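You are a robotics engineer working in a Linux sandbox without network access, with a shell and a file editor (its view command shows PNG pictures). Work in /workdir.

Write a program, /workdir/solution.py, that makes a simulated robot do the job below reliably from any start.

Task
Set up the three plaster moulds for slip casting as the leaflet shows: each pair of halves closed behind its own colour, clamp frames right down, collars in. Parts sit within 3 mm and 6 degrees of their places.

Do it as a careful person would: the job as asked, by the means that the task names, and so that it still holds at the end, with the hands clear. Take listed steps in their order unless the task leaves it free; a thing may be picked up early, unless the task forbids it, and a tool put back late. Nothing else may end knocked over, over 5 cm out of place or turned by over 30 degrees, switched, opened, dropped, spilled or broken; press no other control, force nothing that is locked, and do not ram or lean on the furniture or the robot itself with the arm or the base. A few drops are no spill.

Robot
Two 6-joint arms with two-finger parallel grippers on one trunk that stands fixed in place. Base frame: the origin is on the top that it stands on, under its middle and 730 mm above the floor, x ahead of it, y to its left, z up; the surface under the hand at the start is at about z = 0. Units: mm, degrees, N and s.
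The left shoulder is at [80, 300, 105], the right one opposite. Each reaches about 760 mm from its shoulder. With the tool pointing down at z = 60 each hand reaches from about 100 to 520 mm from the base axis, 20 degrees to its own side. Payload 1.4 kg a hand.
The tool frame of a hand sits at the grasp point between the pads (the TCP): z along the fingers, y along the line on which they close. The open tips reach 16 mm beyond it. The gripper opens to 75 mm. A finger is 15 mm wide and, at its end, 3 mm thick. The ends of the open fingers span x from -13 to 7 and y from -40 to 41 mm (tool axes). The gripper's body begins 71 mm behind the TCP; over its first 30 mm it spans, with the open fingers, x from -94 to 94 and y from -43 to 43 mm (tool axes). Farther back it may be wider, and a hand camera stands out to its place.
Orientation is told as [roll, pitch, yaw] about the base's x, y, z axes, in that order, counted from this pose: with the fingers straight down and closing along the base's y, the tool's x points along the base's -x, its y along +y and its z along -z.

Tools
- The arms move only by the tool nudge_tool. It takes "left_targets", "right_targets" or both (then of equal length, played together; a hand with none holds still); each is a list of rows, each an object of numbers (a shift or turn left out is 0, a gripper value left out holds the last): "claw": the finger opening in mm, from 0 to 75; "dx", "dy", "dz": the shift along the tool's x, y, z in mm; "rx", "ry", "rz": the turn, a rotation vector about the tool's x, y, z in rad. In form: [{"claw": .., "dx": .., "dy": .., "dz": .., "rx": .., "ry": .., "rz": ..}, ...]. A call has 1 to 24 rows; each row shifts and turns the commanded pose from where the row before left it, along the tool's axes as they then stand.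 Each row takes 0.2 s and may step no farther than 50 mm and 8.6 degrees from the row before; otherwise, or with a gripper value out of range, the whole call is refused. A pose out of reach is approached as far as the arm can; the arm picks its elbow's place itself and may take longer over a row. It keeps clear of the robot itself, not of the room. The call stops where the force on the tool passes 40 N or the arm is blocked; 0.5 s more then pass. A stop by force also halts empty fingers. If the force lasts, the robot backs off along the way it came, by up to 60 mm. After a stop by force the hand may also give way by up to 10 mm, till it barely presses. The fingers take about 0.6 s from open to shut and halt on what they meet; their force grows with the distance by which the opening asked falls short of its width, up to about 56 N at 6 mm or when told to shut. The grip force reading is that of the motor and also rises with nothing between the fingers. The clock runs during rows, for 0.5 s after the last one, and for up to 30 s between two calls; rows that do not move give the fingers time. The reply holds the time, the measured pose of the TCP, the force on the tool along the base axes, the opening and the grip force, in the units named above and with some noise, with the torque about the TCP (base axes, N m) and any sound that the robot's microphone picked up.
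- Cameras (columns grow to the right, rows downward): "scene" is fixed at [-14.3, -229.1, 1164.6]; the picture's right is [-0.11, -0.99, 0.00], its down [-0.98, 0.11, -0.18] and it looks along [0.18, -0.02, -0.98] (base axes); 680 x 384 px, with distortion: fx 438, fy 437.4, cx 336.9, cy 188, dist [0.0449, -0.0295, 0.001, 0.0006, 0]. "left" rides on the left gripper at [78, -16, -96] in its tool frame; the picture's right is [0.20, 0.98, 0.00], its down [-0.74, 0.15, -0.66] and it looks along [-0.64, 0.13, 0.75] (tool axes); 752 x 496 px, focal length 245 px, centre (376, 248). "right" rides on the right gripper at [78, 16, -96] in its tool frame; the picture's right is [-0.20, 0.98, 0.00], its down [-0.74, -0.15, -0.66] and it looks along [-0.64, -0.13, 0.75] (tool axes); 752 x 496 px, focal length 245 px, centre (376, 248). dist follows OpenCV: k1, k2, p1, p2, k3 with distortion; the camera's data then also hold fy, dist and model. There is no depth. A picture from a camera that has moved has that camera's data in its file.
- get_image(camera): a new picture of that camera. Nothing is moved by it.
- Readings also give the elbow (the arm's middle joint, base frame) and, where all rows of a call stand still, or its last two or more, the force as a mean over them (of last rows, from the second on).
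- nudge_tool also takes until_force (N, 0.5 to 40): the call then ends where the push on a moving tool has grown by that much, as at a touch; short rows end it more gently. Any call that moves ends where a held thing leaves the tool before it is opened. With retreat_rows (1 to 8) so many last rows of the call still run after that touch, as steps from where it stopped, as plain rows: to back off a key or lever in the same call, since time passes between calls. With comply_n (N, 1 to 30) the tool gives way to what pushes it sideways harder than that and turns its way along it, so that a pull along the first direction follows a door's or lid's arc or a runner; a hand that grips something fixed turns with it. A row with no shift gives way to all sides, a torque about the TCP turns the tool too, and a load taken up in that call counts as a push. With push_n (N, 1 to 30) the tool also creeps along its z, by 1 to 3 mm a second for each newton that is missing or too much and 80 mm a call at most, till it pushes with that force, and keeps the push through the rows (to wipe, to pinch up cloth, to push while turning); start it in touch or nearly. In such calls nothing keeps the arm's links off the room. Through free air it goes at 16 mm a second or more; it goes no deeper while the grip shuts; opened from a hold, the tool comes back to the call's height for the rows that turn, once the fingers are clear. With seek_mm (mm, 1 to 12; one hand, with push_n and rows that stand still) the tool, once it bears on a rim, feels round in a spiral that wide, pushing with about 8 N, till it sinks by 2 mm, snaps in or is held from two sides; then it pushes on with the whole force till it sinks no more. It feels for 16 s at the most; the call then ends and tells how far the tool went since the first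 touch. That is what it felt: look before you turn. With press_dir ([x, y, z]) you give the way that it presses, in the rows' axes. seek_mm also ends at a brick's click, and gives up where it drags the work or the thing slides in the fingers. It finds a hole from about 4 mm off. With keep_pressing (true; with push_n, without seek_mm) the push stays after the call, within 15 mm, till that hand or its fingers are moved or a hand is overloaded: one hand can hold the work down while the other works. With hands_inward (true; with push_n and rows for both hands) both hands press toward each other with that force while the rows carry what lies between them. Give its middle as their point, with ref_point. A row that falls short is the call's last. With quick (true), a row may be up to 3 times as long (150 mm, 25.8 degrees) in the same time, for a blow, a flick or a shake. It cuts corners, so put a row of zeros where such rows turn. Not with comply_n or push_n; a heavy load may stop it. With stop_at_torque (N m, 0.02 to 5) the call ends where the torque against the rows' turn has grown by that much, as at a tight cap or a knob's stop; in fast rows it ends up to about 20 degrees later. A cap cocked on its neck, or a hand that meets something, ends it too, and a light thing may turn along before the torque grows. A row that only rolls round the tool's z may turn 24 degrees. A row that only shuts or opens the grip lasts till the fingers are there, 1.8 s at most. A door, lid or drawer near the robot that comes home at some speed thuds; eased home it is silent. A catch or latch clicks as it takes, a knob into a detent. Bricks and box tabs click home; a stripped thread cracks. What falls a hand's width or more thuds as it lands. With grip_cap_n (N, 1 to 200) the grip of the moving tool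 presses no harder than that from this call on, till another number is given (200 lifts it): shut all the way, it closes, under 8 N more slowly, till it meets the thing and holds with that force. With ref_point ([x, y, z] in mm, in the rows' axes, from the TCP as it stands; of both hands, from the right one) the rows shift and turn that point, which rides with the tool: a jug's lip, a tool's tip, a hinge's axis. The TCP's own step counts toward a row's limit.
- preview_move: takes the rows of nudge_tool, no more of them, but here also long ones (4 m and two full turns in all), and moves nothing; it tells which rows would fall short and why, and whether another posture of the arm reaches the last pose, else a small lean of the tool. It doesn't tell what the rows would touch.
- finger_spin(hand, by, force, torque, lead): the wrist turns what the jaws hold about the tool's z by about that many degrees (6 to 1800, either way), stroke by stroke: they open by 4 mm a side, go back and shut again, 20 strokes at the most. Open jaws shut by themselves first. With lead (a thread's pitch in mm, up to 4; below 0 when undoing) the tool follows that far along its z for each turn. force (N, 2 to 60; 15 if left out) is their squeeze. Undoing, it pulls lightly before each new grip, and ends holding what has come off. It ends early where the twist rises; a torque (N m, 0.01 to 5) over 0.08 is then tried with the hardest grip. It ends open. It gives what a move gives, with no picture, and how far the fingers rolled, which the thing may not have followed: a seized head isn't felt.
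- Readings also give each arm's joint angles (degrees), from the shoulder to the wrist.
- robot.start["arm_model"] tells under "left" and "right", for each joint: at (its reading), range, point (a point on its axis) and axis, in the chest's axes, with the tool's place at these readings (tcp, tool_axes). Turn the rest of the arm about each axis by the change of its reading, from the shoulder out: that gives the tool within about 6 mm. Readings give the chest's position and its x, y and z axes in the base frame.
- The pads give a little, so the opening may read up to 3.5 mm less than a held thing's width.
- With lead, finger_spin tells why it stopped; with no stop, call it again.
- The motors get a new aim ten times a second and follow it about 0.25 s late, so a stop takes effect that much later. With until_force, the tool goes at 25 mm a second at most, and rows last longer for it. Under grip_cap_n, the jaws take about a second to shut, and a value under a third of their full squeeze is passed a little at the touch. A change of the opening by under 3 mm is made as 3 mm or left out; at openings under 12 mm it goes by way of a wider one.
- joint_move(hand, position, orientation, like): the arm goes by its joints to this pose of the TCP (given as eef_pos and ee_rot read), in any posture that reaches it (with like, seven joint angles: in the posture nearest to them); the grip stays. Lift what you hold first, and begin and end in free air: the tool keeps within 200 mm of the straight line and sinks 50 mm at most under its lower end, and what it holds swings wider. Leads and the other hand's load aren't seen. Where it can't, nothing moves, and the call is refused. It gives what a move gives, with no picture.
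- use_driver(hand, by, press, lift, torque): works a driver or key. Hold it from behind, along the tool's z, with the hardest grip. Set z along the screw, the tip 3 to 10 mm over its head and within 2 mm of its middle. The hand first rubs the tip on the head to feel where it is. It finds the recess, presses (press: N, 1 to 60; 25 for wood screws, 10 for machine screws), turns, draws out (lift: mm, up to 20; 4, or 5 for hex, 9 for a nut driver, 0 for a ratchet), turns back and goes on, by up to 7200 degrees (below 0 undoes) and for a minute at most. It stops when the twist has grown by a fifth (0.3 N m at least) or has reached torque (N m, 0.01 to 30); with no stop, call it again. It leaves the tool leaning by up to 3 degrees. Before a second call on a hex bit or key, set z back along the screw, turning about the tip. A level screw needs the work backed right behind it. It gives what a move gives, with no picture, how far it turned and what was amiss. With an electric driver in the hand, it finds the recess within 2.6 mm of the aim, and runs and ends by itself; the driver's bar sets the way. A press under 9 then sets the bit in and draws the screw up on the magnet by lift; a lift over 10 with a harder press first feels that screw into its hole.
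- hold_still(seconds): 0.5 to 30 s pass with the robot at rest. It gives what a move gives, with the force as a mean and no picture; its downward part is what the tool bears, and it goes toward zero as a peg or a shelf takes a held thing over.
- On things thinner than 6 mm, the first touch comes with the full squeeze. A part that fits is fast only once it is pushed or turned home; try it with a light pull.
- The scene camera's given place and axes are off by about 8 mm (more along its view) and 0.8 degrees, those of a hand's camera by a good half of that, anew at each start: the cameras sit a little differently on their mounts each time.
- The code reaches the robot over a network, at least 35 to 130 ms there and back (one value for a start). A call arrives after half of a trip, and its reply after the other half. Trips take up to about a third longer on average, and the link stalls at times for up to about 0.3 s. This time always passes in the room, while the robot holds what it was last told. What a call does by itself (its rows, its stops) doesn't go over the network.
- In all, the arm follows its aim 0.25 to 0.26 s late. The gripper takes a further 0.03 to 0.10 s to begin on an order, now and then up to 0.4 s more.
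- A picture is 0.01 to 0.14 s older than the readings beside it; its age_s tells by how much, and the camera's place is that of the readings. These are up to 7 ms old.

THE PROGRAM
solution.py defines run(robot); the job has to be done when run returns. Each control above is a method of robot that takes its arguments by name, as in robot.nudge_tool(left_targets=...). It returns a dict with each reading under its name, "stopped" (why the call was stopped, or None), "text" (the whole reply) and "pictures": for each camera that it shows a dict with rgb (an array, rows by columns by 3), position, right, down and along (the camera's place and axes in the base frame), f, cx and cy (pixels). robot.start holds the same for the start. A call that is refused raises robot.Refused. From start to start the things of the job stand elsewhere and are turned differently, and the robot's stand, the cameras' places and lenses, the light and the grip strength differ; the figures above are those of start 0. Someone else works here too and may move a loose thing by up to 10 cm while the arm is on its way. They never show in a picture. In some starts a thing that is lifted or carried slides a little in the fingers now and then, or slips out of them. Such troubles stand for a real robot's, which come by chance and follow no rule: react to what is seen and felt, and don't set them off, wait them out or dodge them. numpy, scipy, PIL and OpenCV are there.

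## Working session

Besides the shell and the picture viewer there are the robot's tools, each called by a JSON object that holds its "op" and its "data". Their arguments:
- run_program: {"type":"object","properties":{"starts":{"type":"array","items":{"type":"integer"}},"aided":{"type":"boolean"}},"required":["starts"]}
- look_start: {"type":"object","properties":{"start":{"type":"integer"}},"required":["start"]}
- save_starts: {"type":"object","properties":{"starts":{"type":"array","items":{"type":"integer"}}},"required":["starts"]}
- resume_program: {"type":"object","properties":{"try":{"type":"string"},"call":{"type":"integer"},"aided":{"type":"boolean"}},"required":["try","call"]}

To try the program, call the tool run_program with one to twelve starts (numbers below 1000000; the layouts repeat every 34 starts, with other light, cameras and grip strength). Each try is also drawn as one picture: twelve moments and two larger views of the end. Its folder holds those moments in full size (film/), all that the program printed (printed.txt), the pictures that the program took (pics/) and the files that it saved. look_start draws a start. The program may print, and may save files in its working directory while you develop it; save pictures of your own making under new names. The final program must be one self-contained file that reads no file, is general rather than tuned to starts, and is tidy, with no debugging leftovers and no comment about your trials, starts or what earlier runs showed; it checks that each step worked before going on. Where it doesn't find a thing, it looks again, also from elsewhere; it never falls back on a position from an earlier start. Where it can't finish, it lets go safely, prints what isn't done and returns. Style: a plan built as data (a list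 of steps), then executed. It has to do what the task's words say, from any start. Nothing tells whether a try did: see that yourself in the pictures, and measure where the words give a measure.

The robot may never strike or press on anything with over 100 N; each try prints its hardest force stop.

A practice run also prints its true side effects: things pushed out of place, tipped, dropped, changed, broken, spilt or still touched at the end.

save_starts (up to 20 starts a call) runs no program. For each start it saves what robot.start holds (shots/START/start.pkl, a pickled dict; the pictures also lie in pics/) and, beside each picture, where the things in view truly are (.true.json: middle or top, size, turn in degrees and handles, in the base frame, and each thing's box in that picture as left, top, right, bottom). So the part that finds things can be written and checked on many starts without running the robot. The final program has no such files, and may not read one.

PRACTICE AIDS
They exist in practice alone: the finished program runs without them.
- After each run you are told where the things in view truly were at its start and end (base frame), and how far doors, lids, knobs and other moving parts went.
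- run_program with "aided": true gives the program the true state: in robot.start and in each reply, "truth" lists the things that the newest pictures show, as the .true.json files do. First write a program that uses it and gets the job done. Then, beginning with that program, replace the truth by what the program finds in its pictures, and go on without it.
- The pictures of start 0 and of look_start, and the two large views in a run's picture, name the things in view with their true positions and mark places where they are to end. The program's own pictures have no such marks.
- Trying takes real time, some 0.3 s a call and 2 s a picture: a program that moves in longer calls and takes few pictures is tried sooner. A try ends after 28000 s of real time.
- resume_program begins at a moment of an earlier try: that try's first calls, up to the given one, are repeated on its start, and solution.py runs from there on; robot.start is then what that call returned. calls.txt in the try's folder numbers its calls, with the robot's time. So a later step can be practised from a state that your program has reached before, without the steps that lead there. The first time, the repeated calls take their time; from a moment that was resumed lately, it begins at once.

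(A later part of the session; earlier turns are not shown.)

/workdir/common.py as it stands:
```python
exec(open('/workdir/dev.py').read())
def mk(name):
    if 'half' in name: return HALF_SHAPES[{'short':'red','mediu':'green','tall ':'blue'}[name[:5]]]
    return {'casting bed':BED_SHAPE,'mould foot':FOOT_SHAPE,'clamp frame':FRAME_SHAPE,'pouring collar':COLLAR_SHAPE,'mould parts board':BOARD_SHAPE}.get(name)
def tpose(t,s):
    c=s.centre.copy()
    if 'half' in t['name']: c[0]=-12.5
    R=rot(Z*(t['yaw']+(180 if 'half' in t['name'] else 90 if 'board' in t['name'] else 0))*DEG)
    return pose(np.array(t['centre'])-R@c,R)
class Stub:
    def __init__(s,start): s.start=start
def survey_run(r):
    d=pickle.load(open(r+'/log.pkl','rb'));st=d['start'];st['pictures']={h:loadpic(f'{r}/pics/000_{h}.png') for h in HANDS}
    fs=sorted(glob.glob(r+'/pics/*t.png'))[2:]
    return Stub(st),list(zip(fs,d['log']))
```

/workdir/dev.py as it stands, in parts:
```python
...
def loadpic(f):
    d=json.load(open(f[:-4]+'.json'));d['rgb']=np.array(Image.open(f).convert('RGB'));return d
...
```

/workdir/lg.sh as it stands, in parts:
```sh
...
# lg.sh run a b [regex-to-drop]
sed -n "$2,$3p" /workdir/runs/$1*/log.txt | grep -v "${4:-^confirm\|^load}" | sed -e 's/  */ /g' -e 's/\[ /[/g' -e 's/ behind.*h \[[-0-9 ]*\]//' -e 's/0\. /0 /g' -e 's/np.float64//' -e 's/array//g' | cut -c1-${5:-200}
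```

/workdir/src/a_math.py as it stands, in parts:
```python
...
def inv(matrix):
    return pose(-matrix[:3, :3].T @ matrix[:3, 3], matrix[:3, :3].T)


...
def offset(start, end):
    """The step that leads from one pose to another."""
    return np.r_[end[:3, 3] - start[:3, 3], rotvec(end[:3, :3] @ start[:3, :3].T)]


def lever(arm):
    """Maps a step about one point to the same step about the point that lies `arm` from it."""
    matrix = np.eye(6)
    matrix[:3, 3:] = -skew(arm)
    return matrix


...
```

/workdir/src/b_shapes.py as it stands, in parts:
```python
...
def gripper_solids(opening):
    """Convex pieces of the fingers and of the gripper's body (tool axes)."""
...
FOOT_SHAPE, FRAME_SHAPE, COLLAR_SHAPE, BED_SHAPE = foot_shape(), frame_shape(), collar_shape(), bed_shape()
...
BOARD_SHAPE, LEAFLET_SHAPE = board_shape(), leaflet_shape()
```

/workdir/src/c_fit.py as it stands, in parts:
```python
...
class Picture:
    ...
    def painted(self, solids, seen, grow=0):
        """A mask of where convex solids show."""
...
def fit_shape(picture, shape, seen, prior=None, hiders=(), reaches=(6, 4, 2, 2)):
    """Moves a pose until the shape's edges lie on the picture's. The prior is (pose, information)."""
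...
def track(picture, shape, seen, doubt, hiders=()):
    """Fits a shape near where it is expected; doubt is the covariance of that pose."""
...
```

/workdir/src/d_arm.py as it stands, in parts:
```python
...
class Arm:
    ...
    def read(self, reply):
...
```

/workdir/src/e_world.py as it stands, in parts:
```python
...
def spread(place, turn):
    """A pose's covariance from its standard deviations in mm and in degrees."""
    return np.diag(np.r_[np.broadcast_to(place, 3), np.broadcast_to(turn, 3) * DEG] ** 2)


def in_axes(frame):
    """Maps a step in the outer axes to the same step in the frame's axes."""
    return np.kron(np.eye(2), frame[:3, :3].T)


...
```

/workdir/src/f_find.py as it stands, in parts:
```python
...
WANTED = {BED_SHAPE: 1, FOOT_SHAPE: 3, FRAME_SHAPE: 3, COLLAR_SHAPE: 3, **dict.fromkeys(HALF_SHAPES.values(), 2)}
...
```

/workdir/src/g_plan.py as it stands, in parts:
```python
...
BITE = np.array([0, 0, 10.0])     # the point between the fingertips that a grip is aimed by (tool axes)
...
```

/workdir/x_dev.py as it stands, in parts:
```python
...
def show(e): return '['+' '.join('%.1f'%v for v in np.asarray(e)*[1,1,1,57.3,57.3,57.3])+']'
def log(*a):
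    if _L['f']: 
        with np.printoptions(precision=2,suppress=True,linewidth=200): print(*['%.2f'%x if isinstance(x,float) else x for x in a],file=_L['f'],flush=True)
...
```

View /workdir/v/a.png

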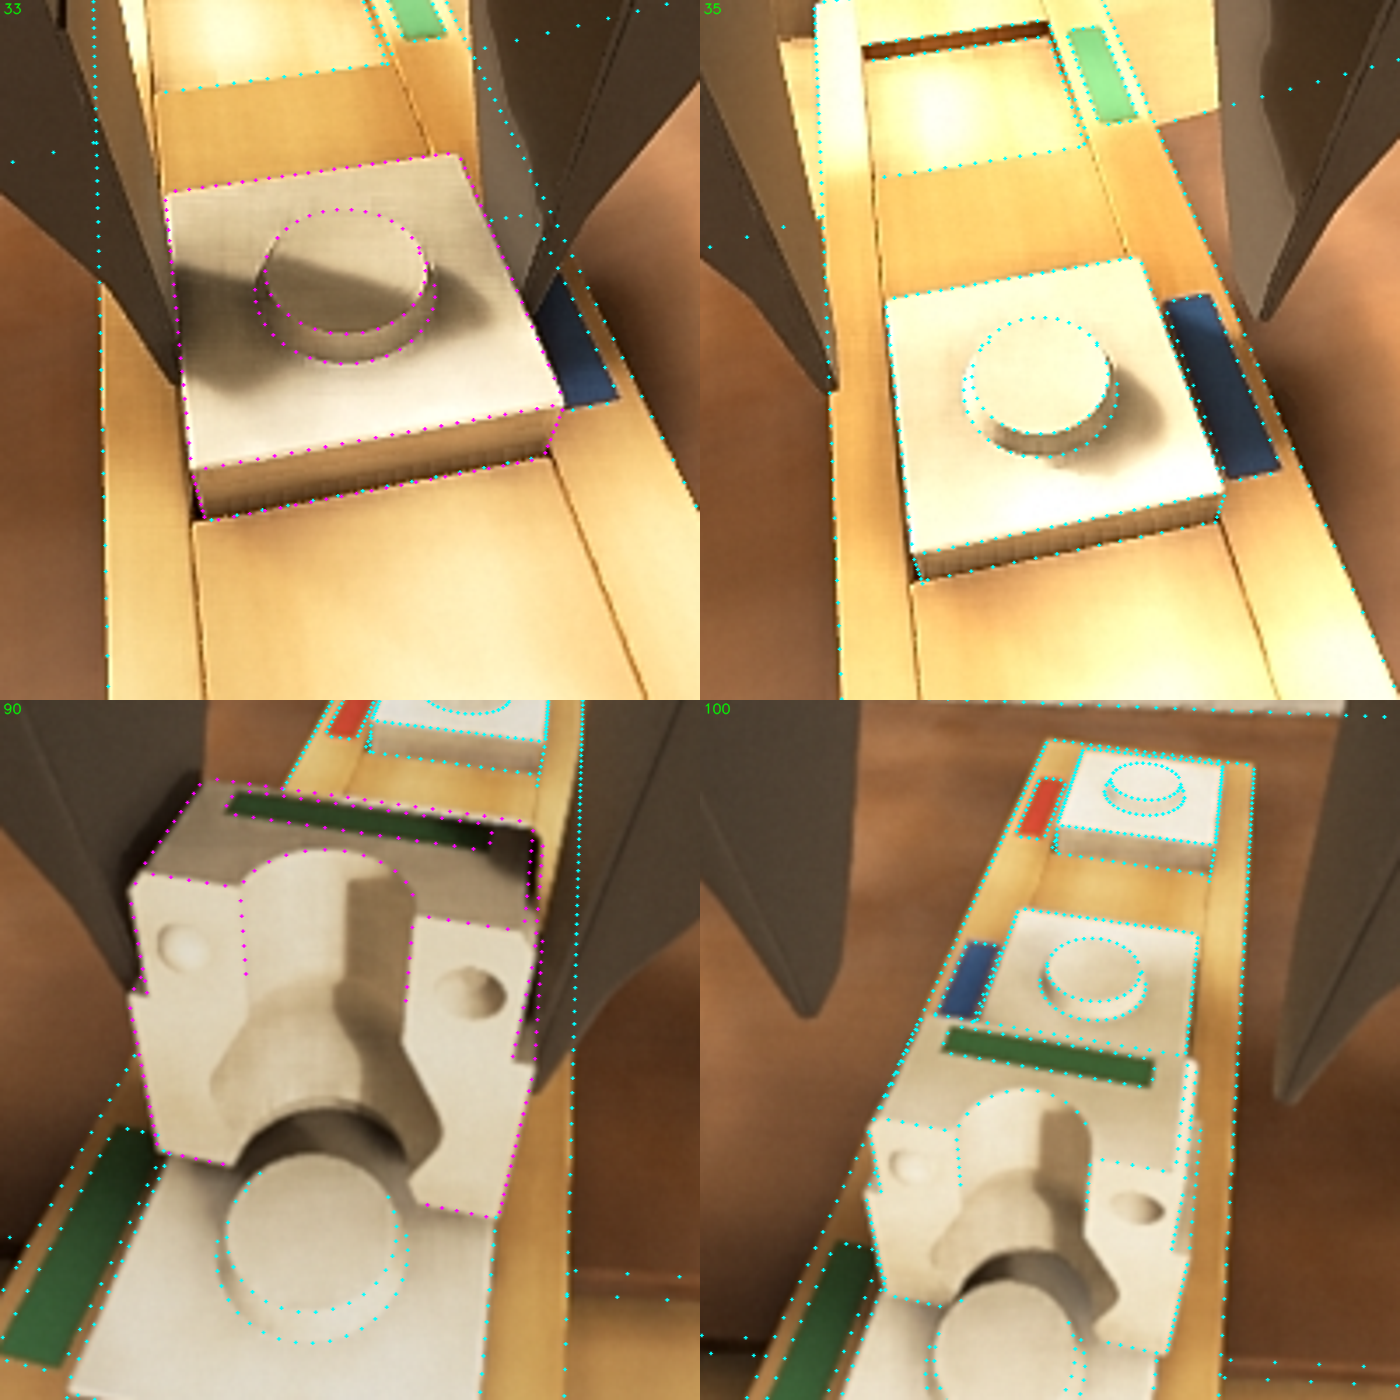

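```bash
cd /workdir && export OMP_NUM_THREADS=1 OPENBLAS_NUM_THREADS=1 && cat > t_load.py <<'E'
import sys
exec(open('/workdir/common.py').read())
r=glob.glob(f'/workdir/runs/{sys.argv[1]}*')[0];d=pickle.load(open(r+'/log.pkl','rb'));a,b=map(int,sys.argv[2].split('-'));TR=float(sys.argv[3])
fs=[f for f in sorted(glob.glob(r+'/pics/*t.png'),key=lambda f:int(os.path.basename(f).split('_')[0])) if not os.path.basename(f).startswith('000')]
names={x.name:x for x in [*WANTED,BOARD_SHAPE]};P=None
def play(T,s):
    arm=lever(T[:3,3]-BITE);return arm@spread((s,0.4,s),(0.5,1.2*s,0.5))@arm.T
for v in d['views']:
    if not a<=v['n']<=b: continue
    if not v['load']: P=None;continue
    s=names[v['load'][0][0]];p=Picture(loadpic(fs[v['n']]));M=v['mount'];ax=in_axes(M)
    p.free=~p.painted(gripper_solids(41.4 if s is COLLAR_SHAPE else 57.4 if s is FRAME_SHAPE else 55.4),inv(M),3)
    if P is None: T=T0=M@v['load'][0][1];P=play(T,1)
    near=[(names[f[0]],f[4]) for f in v['fits'] if f[0]!='board']
    seen=inv(M)@T;own=ax@P@ax.T
    fit=fit_shape(p,s,seen,(seen,TR*np.linalg.inv(own)),near,(3,2,2))
    slid=track(p,s,seen,ax@play(T,1.5)@ax.T,near)
    T=M@fit.seen;P=ax.T@np.linalg.inv(np.linalg.inv(own)+fit.info/TR)@ax+0.005*play(T,1)
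    print(v['n'],'%.2f %.2f'%(fit.support,slid.support),'kf',show(offset(T0,T)),'loose',show(offset(T0,M@slid.seen)),'sig',show(np.sqrt(np.diag(P))))
E
python t_load.py 015_start102 22-75 10
```

```text
25 0.87 0.87 kf [-0.0 -0.0 0.0 0.0 -0.0 -0.0] loose [-0.0 -0.0 0.1 0.1 -0.0 -0.0] sig [0.5 0.3 0.6 0.5 0.9 0.4]
26 0.33 0.94 kf [0.1 -0.0 -0.0 0.0 0.1 -0.0] loose [-1.1 0.2 3.1 -0.2 -2.9 0.3] sig [0.4 0.3 0.6 0.5 0.8 0.4]
27 0.33 0.71 kf [0.2 0.0 -0.0 0.0 0.2 -0.0] loose [2.3 0.1 0.1 -0.0 0.9 0.2] sig [0.4 0.3 0.6 0.5 0.8 0.4]
28 0.35 0.80 kf [0.2 0.0 -0.0 0.0 0.2 -0.0] loose [1.0 0.4 1.4 -0.3 -0.5 0.1] sig [0.4 0.2 0.6 0.5 0.8 0.4]
29 0.35 0.76 kf [0.2 0.0 0.0 -0.0 0.2 -0.0] loose [1.6 0.3 0.8 -0.2 0.0 0.1] sig [0.4 0.2 0.6 0.5 0.8 0.4]
30 0.35 0.76 kf [0.2 -0.0 0.0 -0.0 0.2 0.0] loose [1.5 0.4 0.9 -0.2 0.0 0.1] sig [0.4 0.2 0.6 0.5 0.8 0.4]
31 0.32 0.82 kf [0.2 -0.0 0.1 -0.0 0.2 0.0] loose [1.0 0.4 1.3 -0.3 -0.6 0.1] sig [0.3 0.2 0.6 0.5 0.8 0.4]
32 0.26 0.87 kf [0.2 -0.0 0.1 -0.0 0.2 -0.0] loose [-0.5 0.4 2.7 -0.5 -2.4 0.2] sig [0.3 0.2 0.6 0.5 0.8 0.4]
38 0.93 0.93 kf [-0.0 -0.0 0.0 0.0 -0.0 0.0] loose [-0.0 -0.0 0.0 0.0 -0.0 0.0] sig [0.5 0.3 0.6 0.5 0.8 0.4]
39 0.87 0.87 kf [0.0 0.0 -0.1 0.0 -0.0 0.0] loose [0.2 0.1 -0.5 -0.1 -0.2 0.0] sig [0.4 0.3 0.5 0.5 0.7 0.4]
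40 0.89 0.90 kf [-0.0 -0.0 0.0 0.0 -0.0 0.0] loose [-0.2 -0.2 0.3 0.1 -0.2 0.1] sig [0.3 0.2 0.5 0.5 0.6 0.4]
41 0.85 0.88 kf [-0.0 -0.0 0.0 0.0 -0.1 0.0] loose [-0.4 -0.2 0.5 0.2 -0.4 0.1] sig [0.3 0.2 0.4 0.4 0.6 0.4]
42 0.87 0.88 kf [-0.1 -0.0 0.1 0.0 -0.1 0.0] loose [-0.3 -0.2 0.4 0.2 -0.3 0.2] sig [0.3 0.2 0.4 0.4 0.5 0.4]
43 0.88 0.89 kf [-0.1 -0.0 0.1 0.0 -0.1 0.0] loose [-0.3 -0.2 0.4 0.2 -0.2 0.2] sig [0.3 0.2 0.4 0.4 0.5 0.3]
44 0.90 0.90 kf [-0.1 -0.0 0.1 0.0 -0.1 0.0] loose [-0.0 -0.1 0.1 0.0 0.0 0.2] sig [0.3 0.2 0.3 0.4 0.5 0.3]
45 0.75 0.88 kf [-0.0 -0.0 0.1 0.0 -0.1 0.0] loose [1.1 0.2 -1.2 -0.2 0.2 0.3] sig [0.3 0.2 0.3 0.4 0.4 0.3]
46 0.80 0.90 kf [-0.1 -0.0 0.1 0.0 -0.2 0.0] loose [-0.7 -0.1 0.2 0.0 -1.9 0.1] sig [0.3 0.2 0.3 0.4 0.4 0.3]
47 0.80 0.89 kf [-0.1 -0.0 0.1 0.0 -0.3 0.0] loose [-0.8 -0.2 0.4 0.1 -1.9 0.2] sig [0.3 0.2 0.3 0.4 0.4 0.3]
48 0.78 0.87 kf [-0.1 -0.0 0.0 -0.0 -0.4 0.0] loose [1.0 0.3 -1.1 -0.4 0.0 0.1] sig [0.3 0.2 0.3 0.4 0.4 0.3]
49 0.83 0.90 kf [-0.1 -0.0 0.0 -0.0 -0.5 0.0] loose [-0.7 -0.1 0.2 0.0 -1.9 0.1] sig [0.3 0.2 0.3 0.4 0.4 0.3]
50 0.85 0.88 kf [-0.2 -0.0 0.0 -0.0 -0.5 0.0] loose [-0.6 -0.1 0.1 -0.0 -1.7 0.1] sig [0.3 0.2 0.3 0.4 0.4 0.3]
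51 0.80 0.89 kf [-0.1 -0.0 -0.0 -0.0 -0.5 0.0] loose [0.8 0.1 -0.9 -0.2 -0.3 0.0] sig [0.3 0.2 0.3 0.4 0.4 0.3]
52 0.81 0.88 kf [-0.2 -0.0 -0.0 -0.0 -0.6 0.0] loose [-0.8 -0.2 0.2 0.1 -2.0 0.2] sig [0.3 0.2 0.3 0.4 0.4 0.3]
53 0.89 0.91 kf [-0.2 -0.0 -0.0 -0.0 -0.7 0.0] loose [-0.6 -0.1 0.1 -0.0 -1.7 0.0] sig [0.2 0.2 0.3 0.4 0.4 0.3]
54 0.85 0.88 kf [-0.2 -0.0 -0.0 -0.0 -0.8 0.0] loose [-0.6 -0.1 0.1 -0.1 -1.8 0.1] sig [0.2 0.2 0.3 0.4 0.4 0.3]
55 0.85 0.88 kf [-0.3 -0.0 0.0 -0.0 -0.8 0.0] loose [-0.6 -0.1 0.2 -0.1 -1.8 0.1] sig [0.2 0.2 0.3 0.4 0.4 0.3]
56 0.88 0.91 kf [-0.3 -0.0 0.0 -0.0 -0.9 0.0] loose [-0.6 -0.0 0.1 -0.1 -1.8 0.0] sig [0.2 0.2 0.3 0.4 0.4 0.3]
57 0.87 0.89 kf [-0.3 -0.0 0.0 -0.0 -0.9 0.0] loose [-0.6 -0.1 0.1 -0.0 -1.8 0.0] sig [0.2 0.2 0.3 0.4 0.4 0.3]
58 0.88 0.90 kf [-0.3 -0.0 0.0 -0.0 -1.0 0.0] loose [-0.6 -0.0 0.1 -0.0 -1.8 0.0] sig [0.2 0.2 0.3 0.4 0.4 0.3]
59 0.91 0.92 kf [-0.3 -0.0 0.0 -0.0 -1.0 0.1] loose [-0.4 -0.0 -0.0 -0.0 -1.6 0.1] sig [0.2 0.2 0.3 0.4 0.4 0.3]
60 0.81 0.87 kf [-0.3 -0.0 0.0 -0.0 -1.0 0.1] loose [-1.0 -0.2 0.4 0.2 -2.2 0.2] sig [0.2 0.2 0.3 0.4 0.4 0.3]
61 0.87 0.89 kf [-0.3 -0.0 0.0 -0.0 -1.1 0.0] loose [-0.2 0.1 -0.2 -0.2 -1.4 -0.1] sig [0.2 0.2 0.3 0.4 0.4 0.3]
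62 0.78 0.88 kf [-0.3 -0.0 0.0 -0.0 -1.1 0.0] loose [1.1 0.1 -1.3 -0.1 0.1 -0.0] sig [0.2 0.2 0.3 0.4 0.4 0.3]
63 0.85 0.87 kf [-0.3 -0.0 0.0 -0.0 -1.1 0.0] loose [-0.7 -0.1 0.2 0.0 -2.0 0.1] sig [0.2 0.2 0.3 0.4 0.3 0.3]
64 0.85 0.89 kf [-0.4 -0.0 0.0 -0.0 -1.2 0.1] loose [-0.8 -0.1 0.3 0.0 -2.0 0.1] sig [0.2 0.2 0.3 0.4 0.3 0.3]
65 0.88 0.89 kf [-0.3 -0.0 0.0 -0.0 -1.2 0.0] loose [-0.3 0.1 -0.1 -0.2 -1.5 -0.1] sig [0.2 0.2 0.3 0.4 0.3 0.3]
66 0.85 0.88 kf [-0.4 -0.0 0.0 -0.0 -1.2 0.0] loose [-0.8 -0.2 0.3 0.2 -2.1 0.2] sig [0.2 0.2 0.3 0.4 0.3 0.3]
67 0.81 0.86 kf [-0.4 -0.0 0.0 -0.0 -1.2 0.0] loose [-1.0 -0.2 0.4 0.1 -2.3 0.1] sig [0.2 0.2 0.3 0.4 0.3 0.3]
68 0.80 0.84 kf [-0.4 -0.0 0.0 -0.0 -1.3 0.0] loose [-1.0 -0.2 0.4 0.1 -2.3 0.1] sig [0.2 0.2 0.3 0.4 0.3 0.3]
69 0.91 0.91 kf [-0.4 -0.0 0.0 -0.0 -1.3 0.0] loose [-0.4 -0.1 0.1 -0.1 -1.6 0.1] sig [0.2 0.2 0.3 0.4 0.3 0.3]
70 0.86 0.91 kf [-0.3 -0.0 0.0 -0.0 -1.3 0.0] loose [0.3 0.1 -0.6 -0.2 -0.9 0.0] sig [0.2 0.2 0.3 0.4 0.3 0.3]
71 0.89 0.90 kf [-0.3 -0.0 0.0 -0.0 -1.3 0.0] loose [-0.3 -0.1 -0.1 0.1 -1.6 0.2] sig [0.2 0.2 0.3 0.4 0.3 0.3]
```

```bash
cd /workdir && export OMP_NUM_THREADS=1 OPENBLAS_NUM_THREADS=1 && python vw.py 015_start102 44,45,46,48,53,59 75 3 raw; grep -n "look 4[3-9]" -B3 runs/015_start102/log.txt | grep -v "^--\|load" | sed -e 's/  */ /g' -e 's/ behind.*//' | cut -c1-110
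```

```text
121-steer [-0.5 0.2 -0.2 -1.2 0.2 0.1] [ 0. 0. 0. -0.05 -0.14 -0.25]
122- drive r 5 t148.4 F [-1 1 0] w55.4
124:look 43 bed:89 board:37
125-steer [-0.6 0.0 -0.6 -1.5 0.2 0.1] [ 0. 0. 0. -0.04 -0.19 -0.28]
126- drive r 4 t150.2 F [-2 1 0] w55.4
128:look 44 bed:90 board:49
130-steer [0.1 0.8 -8.9 -1.1 0.2 -0.1] [ 0. 3.18 0. -1.17 0.13 0.11]
131- drive r 6 t152.4 F [-2 -1 8] w55.4
133:look 45 bed:87 board:43
135-steer [-1.8 1.1 2.1 0.6 1.6 -0.3] [ 0. -1.1 0. -0.18 -0.18 0.28]
136- drive r 5 t154.4 F [-2 1 0] w55.4
138:look 46 bed:88 board:34
139-steer [1.2 -0.6 1.8 -0.8 -1.5 -0.7] [0. 0. 0. 0.26 0.3 0.7 ]
140- drive r 5 t156.4 F [-2 1 -1] w55.4
142:look 47 bed:88 board:36
143-steer [-0.1 -0.4 1.6 -1.2 -1.2 -0.2] [ 0. -0.44 0. 0.23 -0.09 0.08]
144- drive r 4 t158.2 F [-2 2 -1] w55.4
146:look 48 bed:86 board:37
147-steer [-2.3 0.8 -0.8 -0.4 0.6 0.0] [ 0. 0. 0. -0.43 -0.43 -0.11]
148- drive r 5 t160.1 F [-2 1 0] w55.4
150:look 49 bed:89 board:37
```

View /workdir/v/a.png

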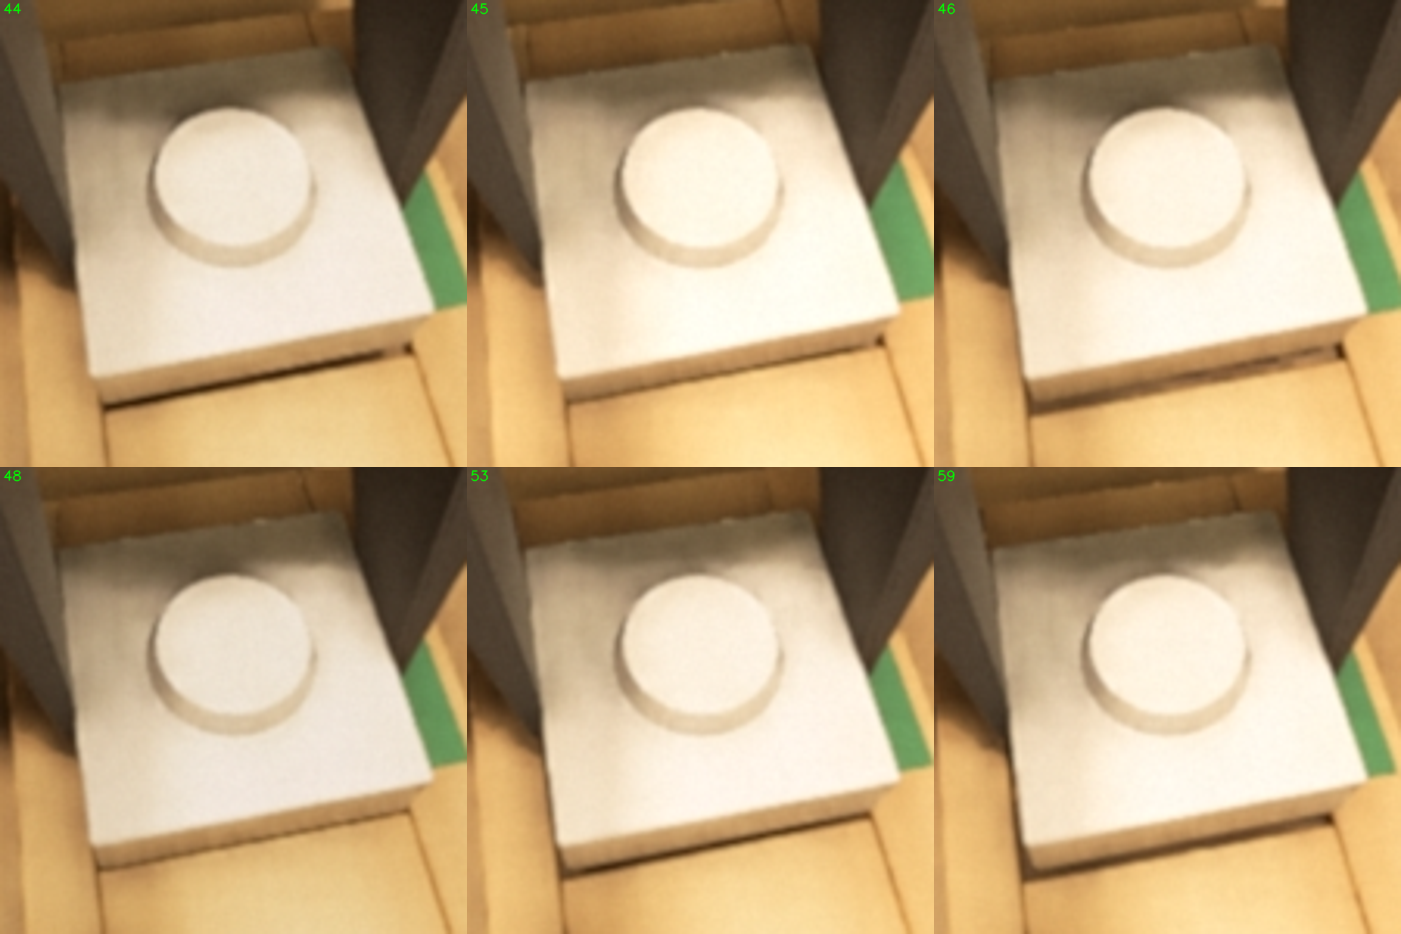

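```bash
cd /workdir && export OMP_NUM_THREADS=1 OPENBLAS_NUM_THREADS=1 && python - <<'E'
s=open('t_load.py').read()
s=s.replace("    T=M@fit.seen;P=ax.T@np.linalg.inv(np.linalg.inv(own)+fit.info/TR)@ax+0.005*play(T,1)","""    flag=''
    if slid.support>fit.support+0.08:
        slid=max([slid,track(p,s,seen,ax@play(T,4)@ax.T,near)],key=lambda f:f.support);fit,own,flag=slid,ax@play(T,1.5)@ax.T,'SLID'
    T=M@fit.seen;arm=lever(T[:3,3]-BITE);P=ax.T@np.linalg.inv(np.linalg.inv(own)+fit.info/TR)@ax+arm@spread((0.07,0.04,0.07),(0.07,0.7,0.07))@arm.T""").replace("'sig',show(np.sqrt(np.diag(P))))","flag)")
open('t_load.py','w').write(s)
E
python t_load.py 015_start102 22-62 6; python t_load.py 015_start110 64-97 6 | cut -d l -f1 | awk 'NR%2==0'
```

```text
25 0.87 0.87 kf [-0.0 -0.0 0.0 0.0 -0.0 -0.0] loose [-0.0 -0.0 0.1 0.1 -0.0 -0.0] 
26 0.94 0.94 kf [-1.2 0.2 3.2 -0.2 -3.0 0.3] loose [-1.2 0.2 3.2 -0.2 -3.0 0.3] SLID
27 0.91 0.91 kf [-1.2 0.2 3.3 -0.2 -3.1 0.3] loose [-1.3 0.2 3.4 -0.3 -3.2 0.3] 
28 0.87 0.88 kf [-1.4 0.2 3.4 -0.2 -3.3 0.3] loose [-1.7 0.1 3.7 -0.2 -3.6 0.4] 
29 0.91 0.91 kf [-1.4 0.2 3.4 -0.2 -3.4 0.3] loose [-1.5 0.1 3.6 -0.2 -3.5 0.3] 
30 0.90 0.90 kf [-1.4 0.2 3.4 -0.2 -3.4 0.3] loose [-1.6 0.1 3.6 -0.2 -3.5 0.3] 
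31 0.84 0.86 kf [-1.5 0.2 3.5 -0.2 -3.6 0.3] loose [-1.9 0.1 3.8 -0.1 -4.0 0.3] 
32 0.84 0.87 kf [-1.3 0.2 3.4 -0.2 -3.1 0.3] loose [-0.6 0.3 2.8 -0.5 -2.6 0.3] 
38 0.93 0.93 kf [-0.0 -0.0 0.0 0.0 -0.0 0.0] loose [-0.0 -0.0 0.0 0.0 -0.0 0.0] 
39 0.87 0.87 kf [0.0 0.0 -0.1 0.0 -0.0 0.0] loose [0.2 0.1 -0.5 -0.1 -0.2 0.0] 
40 0.90 0.90 kf [-0.0 -0.0 -0.0 0.0 -0.1 0.0] loose [-0.2 -0.2 0.3 0.1 -0.2 0.1] 
41 0.85 0.88 kf [-0.0 -0.0 0.0 0.0 -0.1 0.0] loose [-0.4 -0.2 0.5 0.2 -0.4 0.2] 
42 0.87 0.88 kf [-0.1 -0.0 0.1 0.0 -0.1 0.0] loose [-0.3 -0.2 0.4 0.2 -0.3 0.2] 
43 0.88 0.89 kf [-0.1 -0.1 0.1 0.0 -0.1 0.1] loose [-0.3 -0.2 0.4 0.2 -0.2 0.2] 
44 0.90 0.90 kf [-0.1 -0.1 0.1 0.0 -0.0 0.1] loose [-0.0 -0.1 0.1 0.1 0.0 0.2] 
45 0.88 0.88 kf [1.2 0.2 -1.3 -0.2 0.2 0.3] loose [1.2 0.2 -1.3 -0.2 0.2 0.3] SLID
46 0.90 0.90 kf [-0.7 -0.1 0.2 -0.0 -1.9 0.1] loose [-0.7 -0.1 0.2 -0.0 -1.9 0.1] SLID
47 0.89 0.89 kf [-0.7 -0.1 0.2 -0.0 -1.9 0.1] loose [-0.8 -0.2 0.4 0.1 -2.0 0.2] 
48 0.87 0.87 kf [1.0 0.3 -1.1 -0.4 0.0 0.1] loose [1.0 0.3 -1.1 -0.4 0.0 0.1] SLID
49 0.90 0.90 kf [-0.7 -0.1 0.2 -0.2 -1.9 0.0] loose [-0.7 -0.1 0.2 -0.2 -1.9 0.0] SLID
50 0.88 0.88 kf [-0.7 -0.1 0.2 -0.2 -1.8 0.0] loose [-0.6 -0.1 0.1 -0.1 -1.8 0.1] 
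51 0.89 0.89 kf [0.7 0.2 -0.9 -0.3 -0.3 -0.0] loose [0.7 0.2 -0.9 -0.3 -0.3 -0.0] SLID
52 0.88 0.88 kf [-0.8 -0.1 0.2 -0.1 -2.0 0.1] loose [-0.8 -0.1 0.2 -0.1 -2.0 0.1] SLID
53 0.91 0.91 kf [-0.7 -0.1 0.2 -0.1 -1.9 0.0] loose [-0.6 -0.1 0.2 -0.1 -1.8 0.0] 
54 0.88 0.89 kf [-0.7 -0.1 0.2 -0.1 -1.8 0.1] loose [-0.6 -0.1 0.2 -0.1 -1.8 0.1] 
55 0.88 0.88 kf [-0.7 -0.1 0.2 -0.1 -1.8 0.1] loose [-0.6 -0.1 0.2 -0.1 -1.8 0.1] 
56 0.90 0.91 kf [-0.6 -0.1 0.2 -0.1 -1.8 0.1] loose [-0.6 0.0 0.1 -0.2 -1.9 -0.0] 
57 0.89 0.89 kf [-0.6 -0.1 0.2 -0.1 -1.8 0.0] loose [-0.6 -0.0 0.1 -0.1 -1.9 0.0] 
58 0.90 0.90 kf [-0.6 -0.1 0.2 -0.1 -1.8 0.0] loose [-0.6 -0.0 0.1 -0.1 -1.8 0.0] 
59 0.91 0.92 kf [-0.6 -0.0 0.1 -0.1 -1.7 0.0] loose [-0.4 -0.0 -0.0 -0.1 -1.6 0.1] 
60 0.84 0.87 kf [-0.6 -0.1 0.1 -0.1 -1.9 0.0] loose [-1.0 -0.2 0.4 0.2 -2.2 0.1] 
61 0.88 0.89 kf [-0.5 -0.0 0.1 -0.1 -1.7 0.0] loose [-0.2 0.1 -0.2 -0.2 -1.5 -0.1] 
62 0.88 0.88 kf [1.2 0.1 -1.4 -0.1 0.1 -0.0] loose [1.2 0.1 -1.4 -0.1 0.1 -0.0] SLID
65 0.85 0.85 kf [0.1 -0.0 -0.1 0.0 0.0 -0.0] 
67 0.79 0.83 kf [0.1 0.0 -0.1 0.0 0.1 -0.0] 
69 0.81 0.83 kf [0.1 0.0 -0.1 -0.0 0.2 -0.1] 
71 0.81 0.86 kf [0.0 0.0 -0.1 -0.0 0.5 -0.1] 
73 0.84 0.85 kf [0.0 0.0 -0.1 -0.0 0.3 -0.1] 
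75 0.85 0.86 kf [0.1 0.0 -0.1 0.0 0.4 -0.1] 
77 0.85 0.86 kf [0.1 0.0 -0.2 0.0 0.2 -0.1] 
79 0.81 0.82 kf [0.1 0.0 -0.1 0.0 0.2 -0.1] 
85 0.80 0.80 kf [0.0 0.0 -0.1 -0.0 -0.0 0.0] 
87 0.81 0.81 kf [-0.0 0.0 -0.2 -0.1 -0.2 -0.0] 
89 0.82 0.82 kf [-0.0 0.0 -0.2 -0.1 -0.2 -0.0] 
91 0.78 0.79 kf [-0.0 0.0 -0.2 -0.1 -0.3 -0.1] 
93 0.78 0.78 kf [-0.1 0.0 -0.3 -0.1 -0.4 -0.1] 
95 0.78 0.78 kf [-0.1 0.0 -0.3 -0.1 -0.4 -0.1] 
97 0.78 0.78 kf [-0.1 0.0 -0.3 -0.2 -0.4 -0.1] 
```

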